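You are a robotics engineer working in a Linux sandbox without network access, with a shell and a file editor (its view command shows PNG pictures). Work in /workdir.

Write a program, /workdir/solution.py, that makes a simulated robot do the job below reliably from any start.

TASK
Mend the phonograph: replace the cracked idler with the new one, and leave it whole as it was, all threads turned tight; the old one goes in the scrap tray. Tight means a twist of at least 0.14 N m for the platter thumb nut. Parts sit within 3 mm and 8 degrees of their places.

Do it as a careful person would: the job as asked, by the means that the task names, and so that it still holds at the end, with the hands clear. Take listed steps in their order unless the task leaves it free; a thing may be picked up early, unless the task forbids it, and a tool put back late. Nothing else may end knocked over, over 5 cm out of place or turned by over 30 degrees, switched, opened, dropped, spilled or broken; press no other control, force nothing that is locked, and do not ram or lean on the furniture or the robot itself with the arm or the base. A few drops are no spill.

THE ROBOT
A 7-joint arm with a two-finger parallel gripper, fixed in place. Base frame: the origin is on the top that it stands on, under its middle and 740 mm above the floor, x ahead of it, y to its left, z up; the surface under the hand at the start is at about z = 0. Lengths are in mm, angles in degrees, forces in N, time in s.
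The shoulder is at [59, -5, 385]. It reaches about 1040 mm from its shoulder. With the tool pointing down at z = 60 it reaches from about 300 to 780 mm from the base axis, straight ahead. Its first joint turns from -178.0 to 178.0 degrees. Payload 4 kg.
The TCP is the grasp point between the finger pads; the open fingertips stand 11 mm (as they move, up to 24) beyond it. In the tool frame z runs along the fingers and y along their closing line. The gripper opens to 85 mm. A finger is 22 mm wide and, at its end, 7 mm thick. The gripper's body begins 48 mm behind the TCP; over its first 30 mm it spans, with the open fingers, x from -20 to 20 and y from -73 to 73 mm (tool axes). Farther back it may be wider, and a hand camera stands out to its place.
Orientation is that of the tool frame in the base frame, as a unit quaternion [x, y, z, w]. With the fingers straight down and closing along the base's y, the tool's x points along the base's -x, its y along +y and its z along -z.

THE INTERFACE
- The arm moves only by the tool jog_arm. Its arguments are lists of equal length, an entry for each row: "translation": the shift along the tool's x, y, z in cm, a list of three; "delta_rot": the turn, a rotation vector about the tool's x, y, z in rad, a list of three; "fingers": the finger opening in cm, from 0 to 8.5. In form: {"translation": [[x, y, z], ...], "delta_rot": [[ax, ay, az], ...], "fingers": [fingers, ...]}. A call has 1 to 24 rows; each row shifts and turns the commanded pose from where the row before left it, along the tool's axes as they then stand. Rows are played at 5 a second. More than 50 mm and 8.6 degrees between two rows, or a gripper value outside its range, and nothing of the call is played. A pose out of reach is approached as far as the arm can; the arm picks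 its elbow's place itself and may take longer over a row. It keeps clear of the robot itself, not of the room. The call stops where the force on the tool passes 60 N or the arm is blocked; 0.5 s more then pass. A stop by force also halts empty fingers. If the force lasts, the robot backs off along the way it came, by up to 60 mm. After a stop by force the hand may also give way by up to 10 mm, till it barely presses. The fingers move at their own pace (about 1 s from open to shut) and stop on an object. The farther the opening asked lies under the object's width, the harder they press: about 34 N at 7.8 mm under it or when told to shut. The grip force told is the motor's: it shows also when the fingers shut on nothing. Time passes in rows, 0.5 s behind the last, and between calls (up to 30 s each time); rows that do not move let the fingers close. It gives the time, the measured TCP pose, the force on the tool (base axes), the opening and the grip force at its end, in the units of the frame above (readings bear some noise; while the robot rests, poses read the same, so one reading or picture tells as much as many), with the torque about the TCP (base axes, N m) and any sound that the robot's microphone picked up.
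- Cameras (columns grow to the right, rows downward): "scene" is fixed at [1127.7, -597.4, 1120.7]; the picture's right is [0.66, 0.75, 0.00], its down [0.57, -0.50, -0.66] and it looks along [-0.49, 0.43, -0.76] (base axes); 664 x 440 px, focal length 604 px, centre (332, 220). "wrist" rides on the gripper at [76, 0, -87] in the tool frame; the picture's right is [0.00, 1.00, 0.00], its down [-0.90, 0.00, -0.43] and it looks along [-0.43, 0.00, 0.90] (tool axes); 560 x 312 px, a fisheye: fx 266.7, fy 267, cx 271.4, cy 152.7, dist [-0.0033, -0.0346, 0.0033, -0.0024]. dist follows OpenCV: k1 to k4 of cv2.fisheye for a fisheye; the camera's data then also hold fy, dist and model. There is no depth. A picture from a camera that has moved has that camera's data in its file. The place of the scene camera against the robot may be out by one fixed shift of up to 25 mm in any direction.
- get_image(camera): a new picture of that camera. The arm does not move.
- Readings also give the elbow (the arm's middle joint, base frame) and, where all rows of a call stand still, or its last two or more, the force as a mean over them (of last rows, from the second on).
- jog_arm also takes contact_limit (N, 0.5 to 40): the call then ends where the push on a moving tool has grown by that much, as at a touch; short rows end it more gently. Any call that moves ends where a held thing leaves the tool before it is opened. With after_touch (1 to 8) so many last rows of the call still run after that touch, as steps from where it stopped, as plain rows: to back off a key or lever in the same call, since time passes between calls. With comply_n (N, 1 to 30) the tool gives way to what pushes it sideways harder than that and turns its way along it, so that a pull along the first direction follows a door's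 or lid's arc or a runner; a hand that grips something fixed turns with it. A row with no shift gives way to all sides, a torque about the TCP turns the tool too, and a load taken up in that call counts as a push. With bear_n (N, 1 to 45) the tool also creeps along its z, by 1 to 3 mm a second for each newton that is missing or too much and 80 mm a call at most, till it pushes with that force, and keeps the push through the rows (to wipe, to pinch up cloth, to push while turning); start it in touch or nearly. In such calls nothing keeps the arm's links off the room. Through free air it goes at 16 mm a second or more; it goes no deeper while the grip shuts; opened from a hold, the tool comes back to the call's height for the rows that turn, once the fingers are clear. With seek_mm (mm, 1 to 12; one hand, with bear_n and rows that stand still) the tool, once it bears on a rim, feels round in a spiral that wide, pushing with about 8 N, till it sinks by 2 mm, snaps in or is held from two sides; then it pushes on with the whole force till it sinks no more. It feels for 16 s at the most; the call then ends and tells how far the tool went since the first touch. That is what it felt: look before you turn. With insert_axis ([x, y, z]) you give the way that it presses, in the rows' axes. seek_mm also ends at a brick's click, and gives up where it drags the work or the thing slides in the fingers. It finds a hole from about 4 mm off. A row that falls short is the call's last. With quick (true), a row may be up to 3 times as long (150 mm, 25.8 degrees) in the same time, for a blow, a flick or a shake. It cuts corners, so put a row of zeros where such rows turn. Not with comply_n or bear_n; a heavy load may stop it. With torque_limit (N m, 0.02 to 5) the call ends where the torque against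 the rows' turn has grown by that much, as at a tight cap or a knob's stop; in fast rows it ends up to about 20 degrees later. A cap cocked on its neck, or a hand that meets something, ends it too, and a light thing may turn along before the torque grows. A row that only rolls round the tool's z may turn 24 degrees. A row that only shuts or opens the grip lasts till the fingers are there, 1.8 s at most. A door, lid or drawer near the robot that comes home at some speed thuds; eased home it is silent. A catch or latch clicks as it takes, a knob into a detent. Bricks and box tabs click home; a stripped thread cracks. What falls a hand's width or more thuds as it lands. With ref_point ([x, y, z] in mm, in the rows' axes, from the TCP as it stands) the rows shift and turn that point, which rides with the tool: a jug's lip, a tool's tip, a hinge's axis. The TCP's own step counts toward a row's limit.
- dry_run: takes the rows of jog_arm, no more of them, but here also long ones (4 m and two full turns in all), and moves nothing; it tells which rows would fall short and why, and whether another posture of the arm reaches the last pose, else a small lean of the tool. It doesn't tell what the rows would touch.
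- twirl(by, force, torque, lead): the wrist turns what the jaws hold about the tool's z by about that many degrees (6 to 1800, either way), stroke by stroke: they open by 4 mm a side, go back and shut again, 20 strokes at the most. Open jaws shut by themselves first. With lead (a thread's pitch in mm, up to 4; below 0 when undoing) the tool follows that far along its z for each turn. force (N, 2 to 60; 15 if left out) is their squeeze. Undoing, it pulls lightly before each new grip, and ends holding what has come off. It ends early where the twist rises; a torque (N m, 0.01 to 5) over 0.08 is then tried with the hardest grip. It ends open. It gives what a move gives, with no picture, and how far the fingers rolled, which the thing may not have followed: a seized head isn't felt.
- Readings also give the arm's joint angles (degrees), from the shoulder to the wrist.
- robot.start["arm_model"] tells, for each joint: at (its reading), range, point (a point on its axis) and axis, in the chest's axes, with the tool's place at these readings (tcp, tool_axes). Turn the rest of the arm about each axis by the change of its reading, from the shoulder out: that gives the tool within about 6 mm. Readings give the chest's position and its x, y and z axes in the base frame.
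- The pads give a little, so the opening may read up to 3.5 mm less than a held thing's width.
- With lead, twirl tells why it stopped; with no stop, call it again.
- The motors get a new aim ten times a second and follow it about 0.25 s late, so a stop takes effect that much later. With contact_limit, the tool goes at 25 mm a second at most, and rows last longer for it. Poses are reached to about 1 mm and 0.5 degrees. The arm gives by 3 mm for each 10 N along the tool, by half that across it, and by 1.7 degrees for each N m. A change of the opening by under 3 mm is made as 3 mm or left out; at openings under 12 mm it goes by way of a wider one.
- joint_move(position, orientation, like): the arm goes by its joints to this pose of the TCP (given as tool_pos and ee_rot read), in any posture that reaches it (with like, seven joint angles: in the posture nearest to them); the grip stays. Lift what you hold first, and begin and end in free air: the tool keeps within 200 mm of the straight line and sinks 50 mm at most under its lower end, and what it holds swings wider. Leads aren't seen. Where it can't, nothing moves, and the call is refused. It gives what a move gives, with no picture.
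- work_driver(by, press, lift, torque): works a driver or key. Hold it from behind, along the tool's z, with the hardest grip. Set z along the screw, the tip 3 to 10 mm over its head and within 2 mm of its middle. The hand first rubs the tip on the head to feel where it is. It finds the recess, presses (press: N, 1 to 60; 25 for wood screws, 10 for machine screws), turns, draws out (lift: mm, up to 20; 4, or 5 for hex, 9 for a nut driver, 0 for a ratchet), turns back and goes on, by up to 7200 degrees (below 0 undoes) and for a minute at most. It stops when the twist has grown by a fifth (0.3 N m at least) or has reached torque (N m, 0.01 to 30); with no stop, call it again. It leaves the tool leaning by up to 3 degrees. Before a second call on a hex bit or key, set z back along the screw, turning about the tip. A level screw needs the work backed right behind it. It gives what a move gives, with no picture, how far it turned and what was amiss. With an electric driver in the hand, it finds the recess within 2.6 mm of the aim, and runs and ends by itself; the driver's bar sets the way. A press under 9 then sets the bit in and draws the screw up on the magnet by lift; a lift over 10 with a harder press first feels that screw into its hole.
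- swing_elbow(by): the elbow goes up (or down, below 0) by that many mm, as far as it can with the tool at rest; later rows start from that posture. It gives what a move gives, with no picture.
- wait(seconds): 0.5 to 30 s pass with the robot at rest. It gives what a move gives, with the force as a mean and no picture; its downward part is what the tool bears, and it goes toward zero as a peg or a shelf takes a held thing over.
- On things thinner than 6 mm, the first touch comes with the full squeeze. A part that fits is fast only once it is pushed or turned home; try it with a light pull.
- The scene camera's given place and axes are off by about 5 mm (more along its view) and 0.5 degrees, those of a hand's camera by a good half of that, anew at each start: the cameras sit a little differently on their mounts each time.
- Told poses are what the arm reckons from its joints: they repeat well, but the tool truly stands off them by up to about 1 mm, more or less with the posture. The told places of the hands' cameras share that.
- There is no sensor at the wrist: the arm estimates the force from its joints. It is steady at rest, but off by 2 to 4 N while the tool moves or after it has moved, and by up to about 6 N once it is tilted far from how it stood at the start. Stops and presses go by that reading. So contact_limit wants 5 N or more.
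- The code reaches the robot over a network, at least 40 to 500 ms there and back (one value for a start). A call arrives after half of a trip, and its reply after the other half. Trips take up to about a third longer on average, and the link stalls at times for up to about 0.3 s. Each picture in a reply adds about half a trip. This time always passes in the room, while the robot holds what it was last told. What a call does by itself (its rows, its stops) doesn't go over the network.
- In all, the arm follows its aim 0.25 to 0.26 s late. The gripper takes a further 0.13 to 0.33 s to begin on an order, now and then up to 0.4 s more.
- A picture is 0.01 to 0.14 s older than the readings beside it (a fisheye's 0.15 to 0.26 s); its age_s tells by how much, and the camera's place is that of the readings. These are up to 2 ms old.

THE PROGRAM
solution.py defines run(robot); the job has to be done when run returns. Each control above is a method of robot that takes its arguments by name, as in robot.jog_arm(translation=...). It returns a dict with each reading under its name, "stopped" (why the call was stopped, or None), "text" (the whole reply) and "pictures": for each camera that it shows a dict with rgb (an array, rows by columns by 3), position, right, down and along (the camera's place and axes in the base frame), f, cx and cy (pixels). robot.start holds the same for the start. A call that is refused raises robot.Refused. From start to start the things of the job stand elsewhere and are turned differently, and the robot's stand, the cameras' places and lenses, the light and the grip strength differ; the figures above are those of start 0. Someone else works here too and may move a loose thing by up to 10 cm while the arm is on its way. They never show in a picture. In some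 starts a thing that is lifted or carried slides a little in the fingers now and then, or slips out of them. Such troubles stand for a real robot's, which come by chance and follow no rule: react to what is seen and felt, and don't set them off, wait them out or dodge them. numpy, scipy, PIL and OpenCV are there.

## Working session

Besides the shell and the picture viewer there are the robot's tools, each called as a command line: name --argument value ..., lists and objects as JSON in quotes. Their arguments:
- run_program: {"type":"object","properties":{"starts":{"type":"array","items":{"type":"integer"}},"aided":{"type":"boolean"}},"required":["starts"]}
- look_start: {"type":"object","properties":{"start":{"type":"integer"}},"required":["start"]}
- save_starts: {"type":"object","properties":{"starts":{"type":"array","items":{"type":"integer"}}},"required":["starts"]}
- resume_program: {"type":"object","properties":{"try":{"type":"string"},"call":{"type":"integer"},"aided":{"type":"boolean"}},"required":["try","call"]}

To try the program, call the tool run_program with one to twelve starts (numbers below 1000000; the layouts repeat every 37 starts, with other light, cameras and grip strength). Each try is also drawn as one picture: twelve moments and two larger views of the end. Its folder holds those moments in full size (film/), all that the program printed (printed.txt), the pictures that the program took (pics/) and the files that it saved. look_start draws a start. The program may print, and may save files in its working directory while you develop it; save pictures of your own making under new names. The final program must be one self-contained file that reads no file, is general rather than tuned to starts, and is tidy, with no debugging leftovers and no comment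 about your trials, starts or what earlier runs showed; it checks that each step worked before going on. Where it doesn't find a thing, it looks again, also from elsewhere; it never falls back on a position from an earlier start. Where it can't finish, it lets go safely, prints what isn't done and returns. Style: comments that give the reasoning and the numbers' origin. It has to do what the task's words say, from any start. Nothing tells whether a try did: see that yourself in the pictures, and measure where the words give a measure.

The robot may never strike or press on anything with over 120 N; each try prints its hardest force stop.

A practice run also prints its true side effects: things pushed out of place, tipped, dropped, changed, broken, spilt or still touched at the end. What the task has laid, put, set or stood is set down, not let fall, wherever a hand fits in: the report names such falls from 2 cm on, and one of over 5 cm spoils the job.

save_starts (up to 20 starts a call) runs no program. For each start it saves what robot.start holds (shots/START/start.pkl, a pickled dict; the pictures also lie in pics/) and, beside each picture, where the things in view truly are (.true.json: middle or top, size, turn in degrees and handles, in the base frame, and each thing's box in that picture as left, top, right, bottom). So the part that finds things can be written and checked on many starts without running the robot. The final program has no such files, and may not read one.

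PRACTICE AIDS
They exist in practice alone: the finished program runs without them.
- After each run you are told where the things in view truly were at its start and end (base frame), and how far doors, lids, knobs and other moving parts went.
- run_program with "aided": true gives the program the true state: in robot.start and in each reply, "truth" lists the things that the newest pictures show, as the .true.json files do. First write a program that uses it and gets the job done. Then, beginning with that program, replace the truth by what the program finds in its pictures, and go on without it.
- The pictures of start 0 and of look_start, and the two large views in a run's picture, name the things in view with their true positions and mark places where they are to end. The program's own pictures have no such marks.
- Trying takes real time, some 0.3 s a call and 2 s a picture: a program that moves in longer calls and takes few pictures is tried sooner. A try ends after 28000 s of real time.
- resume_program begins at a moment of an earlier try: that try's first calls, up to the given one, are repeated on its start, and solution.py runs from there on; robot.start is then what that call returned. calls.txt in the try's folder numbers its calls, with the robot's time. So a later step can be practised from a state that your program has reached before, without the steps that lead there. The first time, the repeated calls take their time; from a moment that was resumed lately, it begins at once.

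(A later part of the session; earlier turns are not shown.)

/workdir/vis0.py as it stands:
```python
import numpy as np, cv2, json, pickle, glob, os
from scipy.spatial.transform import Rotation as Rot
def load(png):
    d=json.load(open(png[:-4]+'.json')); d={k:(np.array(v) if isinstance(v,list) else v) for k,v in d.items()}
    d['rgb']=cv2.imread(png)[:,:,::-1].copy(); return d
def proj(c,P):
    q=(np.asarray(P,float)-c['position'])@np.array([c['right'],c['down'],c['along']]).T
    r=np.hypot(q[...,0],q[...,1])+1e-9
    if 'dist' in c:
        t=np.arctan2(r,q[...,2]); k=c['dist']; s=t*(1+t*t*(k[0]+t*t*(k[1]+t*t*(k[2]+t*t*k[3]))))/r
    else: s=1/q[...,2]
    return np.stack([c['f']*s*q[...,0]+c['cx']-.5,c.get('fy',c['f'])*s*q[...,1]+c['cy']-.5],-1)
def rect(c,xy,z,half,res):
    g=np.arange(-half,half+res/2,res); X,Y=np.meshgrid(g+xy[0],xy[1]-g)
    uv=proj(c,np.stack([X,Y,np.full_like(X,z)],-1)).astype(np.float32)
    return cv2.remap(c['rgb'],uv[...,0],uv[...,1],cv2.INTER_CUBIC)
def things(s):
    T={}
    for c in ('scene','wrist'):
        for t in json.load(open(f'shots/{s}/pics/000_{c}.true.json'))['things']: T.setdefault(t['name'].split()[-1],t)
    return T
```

View /workdir/v/a.png

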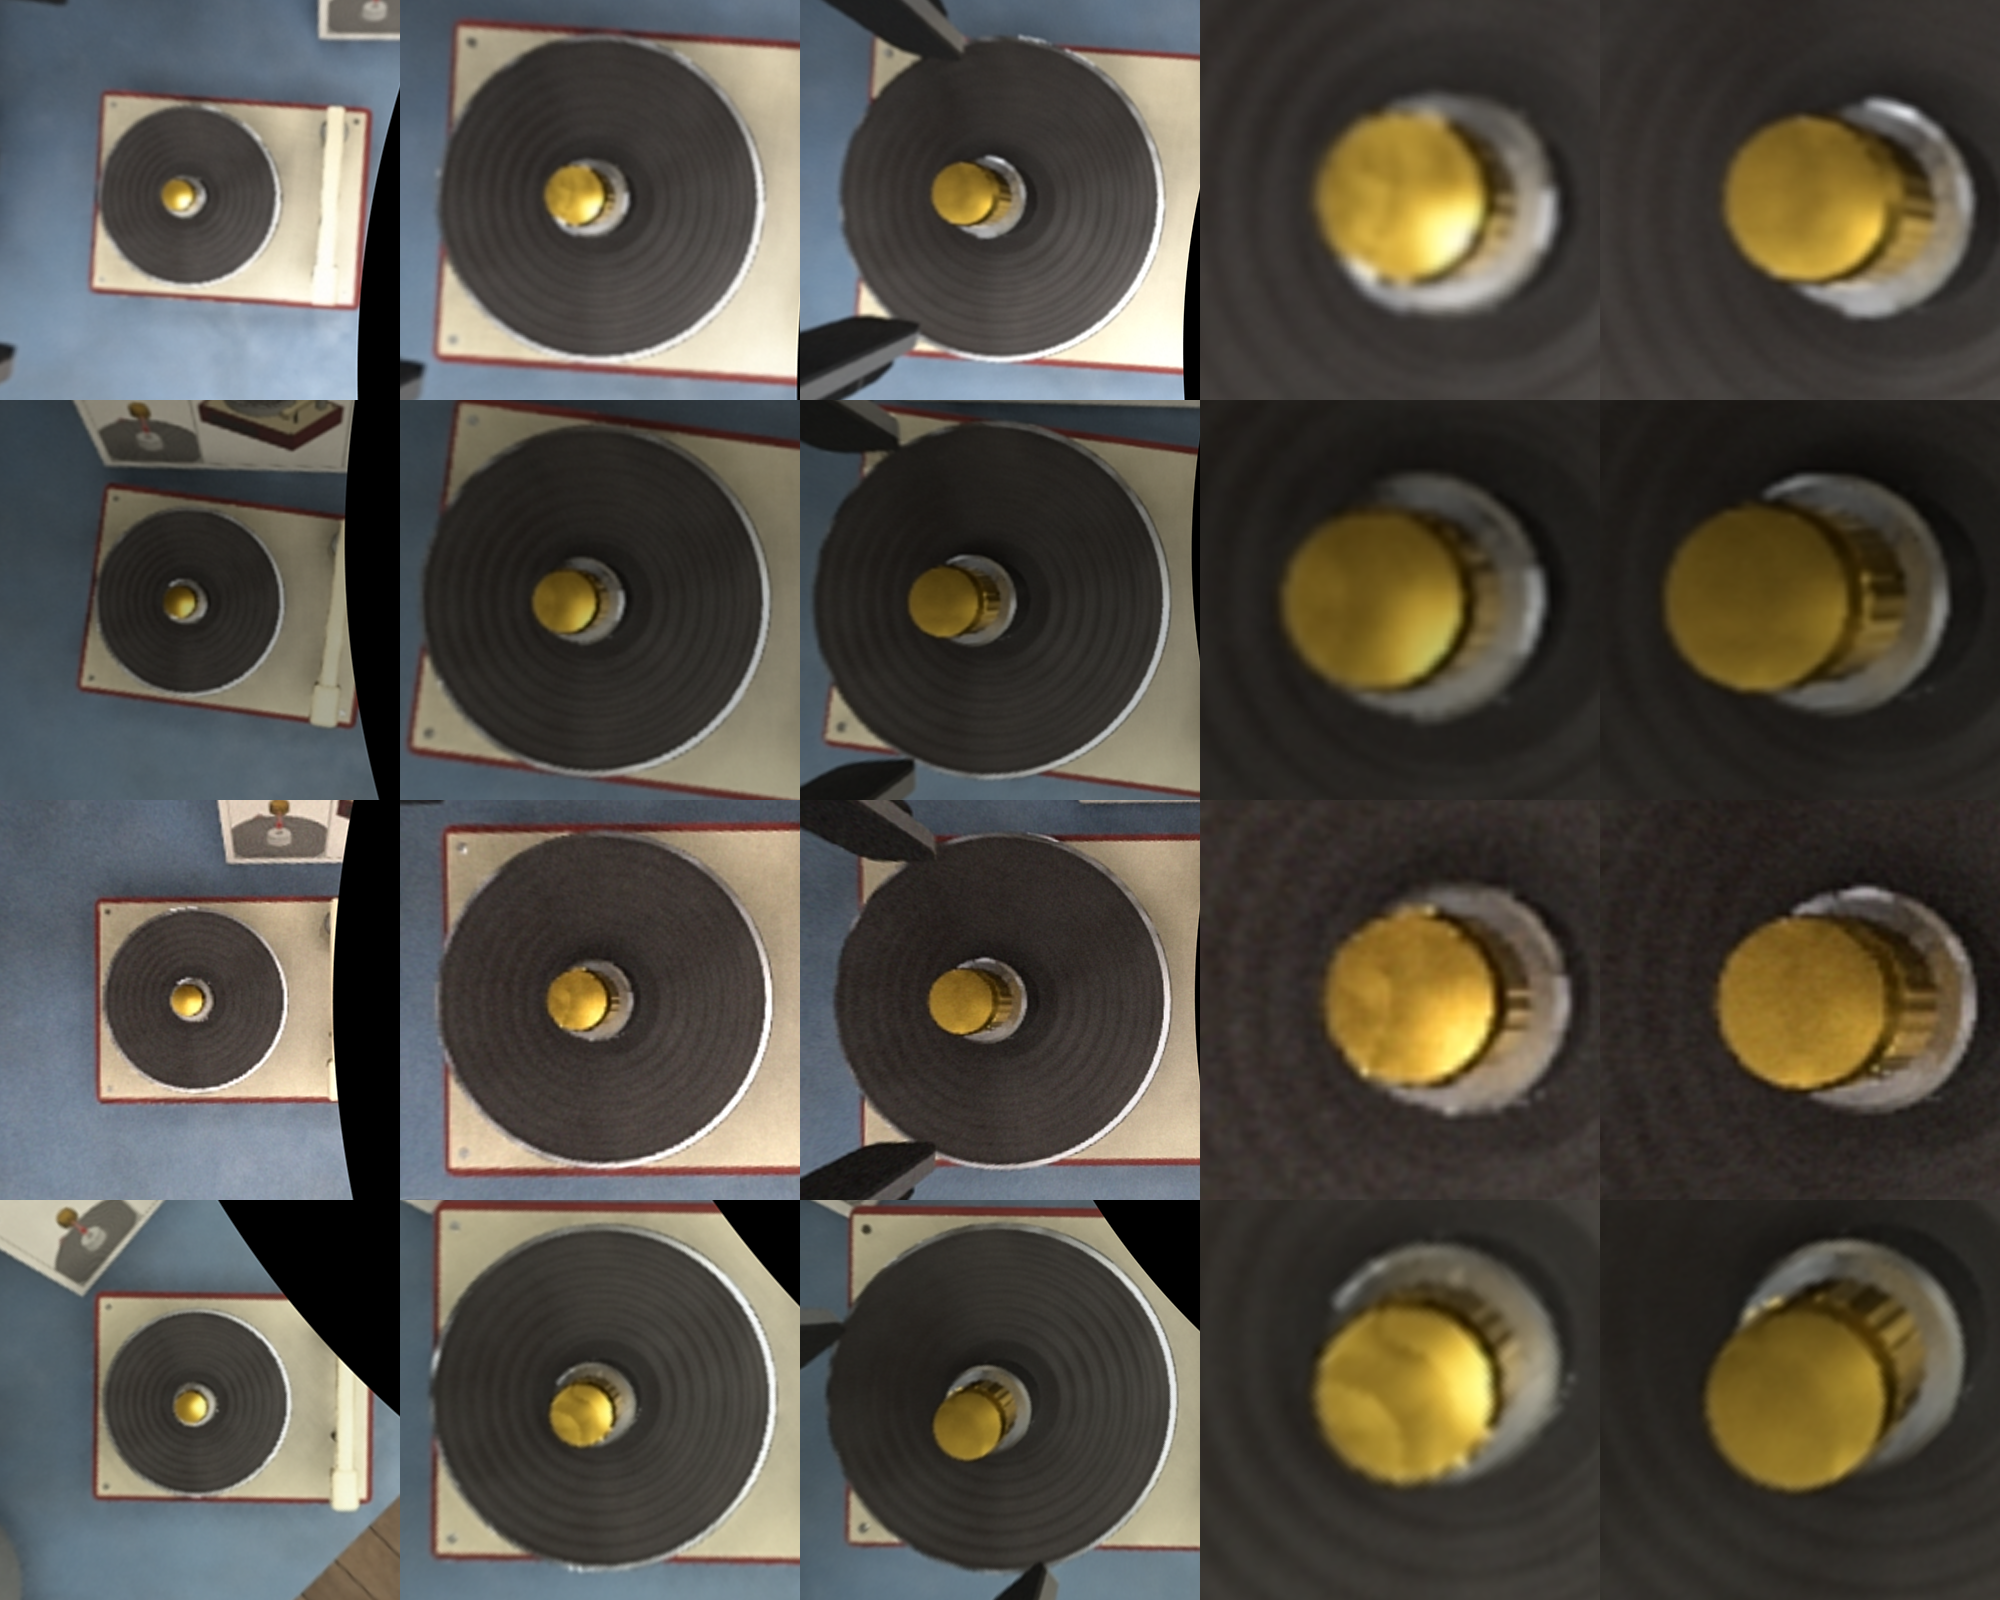

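```bash
cd /workdir && python3 - <<'E'
from vis0 import *
np.set_printoptions(precision=2,suppress=True,linewidth=200)
def col(c,P):
    uv=proj(c,P).astype(np.float32); v=cv2.remap(c['rgb'],uv[None,:,0],uv[None,:,1],cv2.INTER_LINEAR)[0].astype(float)
    return np.median(v,0)
def d(c): return '%3d %5.2f %5.2f'%(c.mean(),np.log(c[0]/c[1]),np.log(c[2]/c[1]))
print('       plate | mat | table | nut | tray    (L, logR/G, logB/G)')
for s in (0,1,3,5,9,10,11,18,19,27,29,31):
    T=things(s); S=np.array(T['nut']['centre'][:2]); y=np.radians(T['deck']['yaw']); R=np.array([[np.cos(y),-np.sin(y)],[np.sin(y),np.cos(y)]])
    fs=sorted(glob.glob(f'runs/015_start{s}/pics/*wrist.png'))[1:]
    W=lambda l,z: np.c_[np.array(l)@R.T+S,np.full(len(l),z)]
    a=np.linspace(0,6.28,40); ring=np.c_[np.cos(a),np.sin(a)]
    for c in (load(fs[0]),load(f'runs/015_start{s}/pics/000_scene.png')):
        print('%2d'%s,d(col(c,W([(-85,80),(-85,-80),(80,80),(80,-80),(105,0),(105,40),(105,-40)],60))),'|',d(col(c,W(ring*60,95))),'|',d(col(c,W(ring*[200,160]+[30,0],0))),'|',d(col(c,W(ring*6,128))),'|',d(col(c,np.c_[ring*20+T['tray'].get('top',T['tray'].get('centre'))[:2],np.full(40,4)])), 'p95',np.percentile(c['rgb'].mean(2),[50,95]))
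E
```

```text
       plate | mat | table | nut | tray    (L, logR/G, logB/G)
 0 189  0.06 -0.16 |  64  0.06 -0.05 | 121 -0.11  0.12 | 134  0.22 -1.05 | 168  0.19 -0.92 p95 [ 94.33 195.  ]
 0 162  0.03 -0.17 |  42  0.08 -0.05 |  97 -0.09  0.15 |  48  0.22 -0.85 | 144  0.23 -0.98 p95 [ 81.33 170.33]
 1 191  0.03 -0.15 |  72  0.03 -0.04 | 122 -0.19  0.13 | 160  0.10 -0.71 |  41  0.04 -0.06 p95 [ 99.67 188.  ]
 1 144  0.02 -0.16 |  49  0.04 -0.02 |  86 -0.24  0.17 |  60  0.06 -0.87 |  97  0.20 -1.10 p95 [ 90. 140.]
 3 117  0.06 -0.19 |  39  0.05 -0.11 |  73 -0.03  0.09 |  82  0.23 -1.22 |   0   nan   nan p95 [ 73.67 146.  ]
 3 128  0.08 -0.23 |  42  0.09 -0.10 |  91 -0.10  0.10 |  39  0.12 -0.14 | 139  0.25 -0.91 p95 [ 82.67 149.  ]
 5 231  0.03 -0.15 |  80  0.04 -0.04 | 153 -0.14  0.08 | 155  0.18 -0.99 | 211  0.01 -0.68 p95 [137.67 232.67]
 5 202  0.02 -0.16 |  68  0.00 -0.02 | 134 -0.16  0.17 |  68  0.01 -0.01 | 179  0.18 -0.96 p95 [100.67 217.67]
 9 188  0.02 -0.07 |  70  0.02  0.04 | 123 -0.14  0.20 | 124  0.18 -0.67 | 189  0.16 -0.73 p95 [118.   207.67]
 9 141  0.01 -0.10 |  47  0.00  0.03 |  95 -0.20  0.23 |  46  0.03  0.04 | 129  0.19 -0.92 p95 [ 79.33 153.33]
10 207  0.14 -0.18 |  76  0.17 -0.09 | 155 -0.01  0.07 | 204  0.10 -0.58 | 204  0.09 -0.60 p95 [128.   202.33]
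10 130  0.08 -0.21 |  46  0.11 -0.09 | 101 -0.11  0.09 |  49  0.09 -0.11 | 124  0.26 -1.12 p95 [ 96.67 177.33]
11 181  0.12 -0.23 |  64  0.12 -0.16 | 126  0.00  0.05 | 123  0.28 -1.22 | 191  0.18 -0.72 p95 [101.67 194.  ]
11 130  0.05 -0.25 |  40  0.05 -0.10 |  83 -0.13  0.05 |  27 -0.20  0.07 | 135  0.23 -1.05 p95 [ 73.33 148.33]
18 182  0.06 -0.14 |  60  0.05 -0.03 | 108 -0.17  0.16 | 108  0.22 -1.09 | 181  0.12 -0.69 p95 [ 87.67 182.67]
18 174  0.07 -0.19 |  53  0.09 -0.05 | 108 -0.12  0.12 |  47  0.11 -0.07 | 155  0.24 -0.87 p95 [ 82.   155.67]
19 202  0.06 -0.15 |  72  0.05 -0.06 | 131 -0.08  0.13 | 137  0.22 -1.04 | 193  0.15 -0.70 p95 [121.   235.33]
19 133  0.11 -0.19 |  38  0.12 -0.11 |  82 -0.13  0.09 |  39  0.14 -0.18 | 119  0.28 -1.10 p95 [ 78.   156.33]
27 157  0.11 -0.18 |  55  0.14 -0.08 |  99  0.02  0.13 |  96  0.30 -1.16 | 146  0.27 -1.05 p95 [ 90.33 197.33]
27 129  0.15 -0.27 |  44  0.17 -0.12 |  92 -0.07  0.08 |  43  0.17 -0.13 | 130  0.34 -1.16 p95 [ 84. 179.]
29 157  0.05 -0.17 |  59  0.05 -0.09 |  94 -0.11  0.09 |  87  0.24 -1.17 | 159  0.18 -0.83 p95 [ 95.   192.67]
29 145  0.06 -0.25 |  46  0.04 -0.09 |  98 -0.15  0.10 |  45  0.04 -0.10 | 136  0.23 -1.14 p95 [ 86.33 178.67]
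31 213  0.08 -0.21 |  78  0.12 -0.09 | 138 -0.09  0.09 | 131  0.27 -1.10 | 210  0.04 -0.59 p95 [129.   244.33]
31 136  0.13 -0.26 |  46  0.16 -0.11 |  93 -0.02  0.01 |  45  0.16 -0.14 | 125  0.31 -1.19 p95 [ 97.67 183.  ]<stdin>:6: RuntimeWarning: invalid value encountered in scalar divide
```

```bash
cd /workdir && ls && cat src/a_head0.py src/b_arm.py && cat vis0.py && cat mm.py
```

```text
ex1.py
lib0.py
mm.py
mont.py
pics
runs
shots
solution.py
src
start0
tab.py
v
vis0.py
import cv2
import numpy as np
from scipy import ndimage, optimize
from scipy.spatial.transform import Rotation as Rot
OPEN=85.0
class Trouble(Exception): pass

# ------------------------------------------------------------------- the arm

def unit(degrees):
    return np.array([np.cos(np.radians(degrees)), np.sin(np.radians(degrees))])


def bearing(v):
    return float(np.degrees(np.arctan2(v[1], v[0])))


def wrap(degrees):
    return (degrees + 180) % 360 - 180


def at(xy, z):
    return np.array([xy[0], xy[1], z], float)


def tool_frame(heading, pitch=0.0):
    """Fingers down, the camera on the side of `heading`.  `pitch` swings the
    fingertips to that side about the closing line, which stays level: a part
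    taken at some pitch stays upright at any heading while the pitch is kept."""
    return Rot.from_euler("ZYX", [heading, -pitch, 180], degrees=True).as_matrix()


def split_frame(frame):
    """A tool frame as a heading and a lean (a level rotation vector)."""
    axis = np.cross([0, 0, -1.0], frame[:, 2])
    size = np.linalg.norm(axis)
    lean = axis * (np.arctan2(size, -frame[2, 2]) / max(size, 1e-9))
    return bearing(Rot.from_rotvec(-lean).apply(frame[:, 0])), lean


def tip_reach(opening):
    """How far the fingertips stand beyond the TCP, measured by touching the table."""
    return float(np.interp(opening, [0, 16, 28, 44, 60, 85], [24.2, 24.4, 23.7, 21.9, 18.9, 11]))


class Arm:
    """Moves in the base frame.  Rows add to the commanded pose, not to the measured
    one (which scatters round it by 0.3 mm), so the commanded pose is kept here."""

    def __init__(self, robot):
        self.robot = robot
        self.reply = robot.start
        self.fingers = OPEN
        model = robot.start["arm_model"]
        joints = np.array(model["point"])
        self.shoulder = at(joints[0], joints[1][2]) + robot.start["chest position"]
        self.hand_length = np.linalg.norm(joints[5] - model["tcp"])
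        upper, fore = np.linalg.norm(joints[3] - joints[1]), np.linalg.norm(joints[5] - joints[3])
        # Shoulder-to-wrist spans with the elbow 22 degrees from straight and 3 from folded.
        bends = np.radians([model["range"][3][1] - 3, 22])
        self.spans = np.sqrt(upper ** 2 + fore ** 2 + 2 * upper * fore * np.cos(bends))
        self.resync()

    pos = property(lambda self: np.array(self.reply["tool_pos"], float))
    frame = property(lambda self: Rot.from_quat(self.reply["ee_rot"]).as_matrix())
    force = property(lambda self: np.array(self.reply["wrist_force"], float))
    width = property(lambda self: self.reply["grip_width"])

    def resync(self):
        self.aim, self.aim_frame = self.pos, self.frame

    def outward(self, xy):
        return bearing(xy[:2] - self.shoulder[:2])

    def reaches(self, point, heading, pitch):
        wrist = point - self.hand_length * tool_frame(heading, pitch)[:, 2]
        return self.spans[0] <= np.linalg.norm(wrist - self.shoulder) <= self.spans[1]

    def routine(self, name, **arguments):
        """Run one of the robot's own routines; it leaves the command at the tool."""
        self.reply = getattr(self.robot, name)(**arguments)
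        self.resync()
        return self.reply

    def unfold(self, point, heading):
        """Go by the joints into the plain posture: elbow up, in the plane of the reach."""
        azimuth = self.outward(point)
        self.routine("joint_move", position=point.tolist(),
                     orientation=Rot.from_matrix(tool_frame(heading)).as_quat().tolist(),
                     like=[azimuth, 25, 0, 95, 0, 60, wrap(heading - azimuth)])

    def follow(self, points, heading=None, pitch=0.0, step=40.0, rest=0, **options):
        """Go along a polyline while turning evenly to heading and pitch (no heading:
        keep the frame).  Returns False where the robot cut the move short."""
        points = np.vstack([self.aim, points])
        along = np.r_[0, np.cumsum(np.linalg.norm(np.diff(points, axis=0), axis=1))]
        first, lean = split_frame(self.aim_frame)
        turn, swing = 0.0, np.zeros(3)
        if heading is not None:
            # The last joint has +-175 degrees about "camera outward": turn the way
            # that keeps it in there, which is not always the shorter one.
            last_joint = self.reply["joint angles"][6]
            roll = last_joint + wrap(first - self.outward(points[0]) - last_joint)
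            azimuth = self.outward(points[-1])
            turn = wrap(heading - azimuth) - roll + wrap(azimuth - self.outward(points[0]))
            swing = split_frame(tool_frame(heading, pitch))[1] - lean
        # A row may turn 8.6 degrees at most.
        angle = abs(turn) + np.degrees(np.linalg.norm(swing))
        count = int(max(1, np.ceil(along[-1] / step), np.ceil(angle / 8)))
        shares = np.r_[np.linspace(0, 1, count + 1), np.ones(rest)]
        path = np.array([np.interp(shares * along[-1], along, c) for c in points.T]).T
        frames = [Rot.from_rotvec(lean + s * swing).as_matrix() @ tool_frame(first + s * turn)
                  for s in shares]
        for begin in range(0, len(shares) - 1, 24):
            rows = range(begin, min(begin + 24, len(shares) - 1))
            self.reply = self.robot.jog_arm(
                translation=[(frames[i].T @ (path[i + 1] - path[i]) / 10).tolist() for i in rows],
                delta_rot=[Rot.from_matrix(frames[i].T @ frames[i + 1]).as_rotvec().tolist()
                           for i in rows],
                fingers=[self.fingers / 10] * len(rows), **options)
            if self.reply["stopped"] or "out of reach" in self.reply["text"]:
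                self.resync()
                return False
        self.aim, self.aim_frame = path[-1], frames[-1]
        return True

    def move(self, points, heading=None, pitch=0.0, **options):
        """A move through free air.  There the measured pose tells of the commanded
        one, so part of the gap is booked against the command: this wears off the
        error that each resync brings in."""
        if not self.follow(points, heading, pitch, **options):
            raise Trouble(f"a move fell short: {self.reply['stopped'] or 'out of reach'}")
        self.aim = self.aim + 0.4 * (self.pos - self.aim)
        gap = Rot.from_matrix(self.frame @ self.aim_frame.T).as_rotvec()
        self.aim_frame = Rot.from_rotvec(0.4 * gap).as_matrix() @ self.aim_frame

    def set_fingers(self, opening):
        self.fingers = opening
        self.follow(self.aim, rest=1)
import numpy as np, cv2, json, pickle, glob, os
from scipy.spatial.transform import Rotation as Rot
def load(png):
    d=json.load(open(png[:-4]+'.json')); d={k:(np.array(v) if isinstance(v,list) else v) for k,v in d.items()}
    d['rgb']=cv2.imread(png)[:,:,::-1].copy(); return d
def proj(c,P):
    q=(np.asarray(P,float)-c['position'])@np.array([c['right'],c['down'],c['along']]).T
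    r=np.hypot(q[...,0],q[...,1])+1e-9
    if 'dist' in c:
        t=np.arctan2(r,q[...,2]); k=c['dist']; s=t*(1+t*t*(k[0]+t*t*(k[1]+t*t*(k[2]+t*t*k[3]))))/r
    else: s=1/q[...,2]
    return np.stack([c['f']*s*q[...,0]+c['cx']-.5,c.get('fy',c['f'])*s*q[...,1]+c['cy']-.5],-1)
def rect(c,xy,z,half,res):
    g=np.arange(-half,half+res/2,res); X,Y=np.meshgrid(g+xy[0],xy[1]-g)
    uv=proj(c,np.stack([X,Y,np.full_like(X,z)],-1)).astype(np.float32)
    return cv2.remap(c['rgb'],uv[...,0],uv[...,1],cv2.INTER_CUBIC)
def things(s):
    T={}
    for c in ('scene','wrist'):
        for t in json.load(open(f'shots/{s}/pics/000_{c}.true.json'))['things']: T.setdefault(t['name'].split()[-1],t)
    return T
import sys
from PIL import Image,ImageDraw
# mm.py out cols scale files...
out,cols,sc=sys.argv[1],int(sys.argv[2]),float(sys.argv[3]); fs=sys.argv[4:]
ims=[Image.open(f).convert('RGB') for f in fs]
ims=[i.resize((int(i.width*sc),int(i.height*sc)),Image.BICUBIC) for i in ims]
w=max(i.width for i in ims);h=max(i.height for i in ims)
M=Image.new('RGB',(w*cols,h*((len(ims)+cols-1)//cols)))
for k,(i,f) in enumerate(zip(ims,fs)):
    ImageDraw.Draw(i).text((5,5),f.replace('runs/','').replace('/pics',''),fill=(255,255,0)); M.paste(i,((k%cols)*w,(k//cols)*h))
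M.save(out)
```

```bash
cd /workdir && cat solution.py | sed -n '/^def run/,$p'; ls runs; ls runs/015_start0 runs/015_start0/pics; cat runs/015_start0/pics/004_wrist.json; cat shots/0/pics/*scene.true.json
```

```text
def run(robot):
    a=Arm(robot)
    T={t['name']:t for t in robot.start['truth']}
    S=np.array(T['platter thumb nut']['centre'][:2]); az=a.outward(S)
    sh=a.shoulder[:2]
    r=np.clip(np.linalg.norm(S-sh),340,580)
    P=at(sh+r*unit(az),380)
    h0=split_frame(a.frame)[0]
    a.move(at(a.pos,max(380,a.pos[2])))
    a.move(P,h0+wrap(az-a.outward(a.pos)))
    print(a.reply['joint angles'])
    a.unfold(P,az-90); print(a.reply['joint angles'])
    def pic(tag):
        r=robot.get_image(camera='wrist'); print('PIC',tag,a.reply['tool_pos'],a.reply['ee_rot'],a.reply['joint angles'])
    for h in (-90,0,90):
        a.move(P,az+h,rest=2); pic('survey')
    for z,hs in ((230,(120,0,-120)),(165,(-90,0,90))):
        for h in hs:
            a.move(at(S,z),az+h,rest=2); pic('cal')
    a.move(P,az)
    tray=np.array(T['scrap tray']['top'][:2]); az=a.outward(tray)
    P=at(sh+min(600,np.linalg.norm(tray-sh))*unit(az),360)
    for h in (0,90):
        a.move(P,az+h,rest=2); pic('far')
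    a.set_fingers(0); print('GRIP',a.reply['grip_force'])
    robot.get_image(camera='scene')
002_start1
004_start0
005_start0
006_start0
007_start0
008_start0
009_start0
010_start0
011_start0
012_start0
013_start0
014_start0
015_start0
015_start1
015_start10
015_start11
015_start18
015_start19
015_start27
015_start29
015_start3
015_start31
015_start5
015_start9
runs/015_start0:
calls.txt
film
film.png
pics
printed.txt
solution.py

runs/015_start0/pics:
000_scene.json
000_scene.png
000_wrist.json
000_wrist.png
006_wrist.json
006_wrist.png
008_wrist.json
008_wrist.png
011_wrist.json
011_wrist.png
013_wrist.json
013_wrist.png
016_wrist.json
016_wrist.png
018_wrist.json
018_wrist.png
021_wrist.json
021_wrist.png
023_wrist.json
023_wrist.png
026_wrist.json
026_wrist.png
030_wrist.json
030_wrist.png
032_wrist.json
032_wrist.png
035_scene.json
035_scene.png
{"time_s": 0.0, "things": [{"name": "phonograph deck", "centre": [387.0, -48.0, 61.0], "size": [280.0, 210.0, 121.0], "yaw": -4.0, "tilt": 0, "foot_top_z": [0.0, 121.0], "box": [233, 172, 373, 295]}, {"name": "new idler", "centre": [731.0, -88.0, 6.0], "size": [44.0, 44.0, 12.0], "yaw": 80.0, "tilt": 0, "foot_top_z": [0.0, 12.0], "box": [382, 332, 403, 353]}, {"name": "phonograph platter", "centre": [357.0, -46.0, 87.0], "size": [170.0, 170.0, 48.0], "yaw": -4.0, "tilt": 0, "foot_top_z": [63.0, 111.0], "box": [256, 178, 330, 241]}, {"name": "platter thumb nut", "centre": [357.0, -46.0, 120.0], "size": [28.0, 28.0, 17.0], "yaw": -4.0, "tilt": 0, "foot_top_z": [111.0, 128.0], "box": [286, 190, 299, 203]}, {"name": "scrap tray", "top": [742.0, 46.0, 4.0], "size": [106.0, 86.0], "yaw": 76.0}]}cat: runs/015_start0/pics/004_wrist.json: No such file or directory
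```

```bash
cd /workdir && python mm.py v/a.png 3 1.0 runs/015_start0/pics/0{06,08,11,13,16,18,21,23,26,30,32}_wrist.png runs/015_start0/pics/000_scene.png; python mm.py v/b.png 4 0.7 shots/{1,3,5,9,10,11,18,19,27,29,31,33}/pics/000_scene.png; cat runs/015_start0/pics/006_wrist.json; cat runs/015_start0/printed.txt | head -30; nproc
```

```text
{"position": [384.1, -127.6, 466.9], "right": [-0.9889, 0.1492, 0.0001], "down": [0.1345, 0.8904, 0.4348], "along": [0.0647, 0.43, -0.9005], "f": 266.7, "cx": 271.4, "cy": 152.7, "fy": 267.0, "dist": [-0.0033, -0.0346, 0.0033, -0.0024], "model": "fisheye", "age_s": 0.188}[8.0, 6.2, 19.2, 105.3, -2.1, 68.8, -143.4]
[-21.4, 7.2, -14.0, 104.1, 2.0, 69.1, -92.2]
PIC survey [395.4, -51.7, 379.7] [-0.652, 0.758, 0.002, 0.002] [-21.7, 6.9, -13.9, 104.5, 1.5, 68.8, -91.3]
PIC survey [395.4, -51.5, 380.1] [0.997, -0.075, 0.003, 0.0] [-26.9, 7.1, -20.1, 104.5, 2.6, 68.6, -2.7]
PIC survey [395.7, -51.3, 380.4] [0.759, 0.651, 0.0, -0.001] [-37.4, 8.4, -32.4, 103.9, 4.7, 69.2, 84.8]
PIC cal [356.6, -45.6, 230.4] [0.564, 0.826, 0.001, 0.002] [-36.0, 18.5, -33.2, 127.0, 16.4, 38.3, 102.4]
PIC cal [356.8, -46.1, 229.9] [0.997, -0.075, 0.002, 0.0] [-11.8, 15.4, -3.4, 127.7, 1.6, 36.7, -1.2]
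PIC cal [356.7, -45.8, 230.3] [-0.433, 0.901, 0.0, -0.001] [10.0, 15.8, 23.1, 128.2, -9.9, 37.9, -108.6]
PIC cal [356.8, -46.0, 164.6] [-0.652, 0.759, 0.001, -0.002] [-0.6, 25.5, 10.7, 132.3, -11.3, 23.2, -78.0]
PIC cal [357.2, -46.5, 164.8] [0.997, -0.077, 0.001, 0.002] [-20.3, 26.5, -14.7, 131.8, 17.1, 23.4, -17.5]
PIC cal [357.4, -46.2, 165.2] [0.758, 0.652, 0.0, -0.002] [-38.4, 31.8, -39.2, 130.9, 41.1, 30.2, 48.0]
PIC far [658.2, 39.9, 359.0] [0.999, 0.034, -0.001, -0.001] [-8.7, 46.5, -32.4, 50.6, 22.8, 88.0, -11.9]
PIC far [657.8, 40.0, 359.3] [0.683, 0.73, 0.001, 0.0] [-14.3, 50.6, -51.3, 50.7, 37.1, 91.5, 71.0]
GRIP 27.0
2
```

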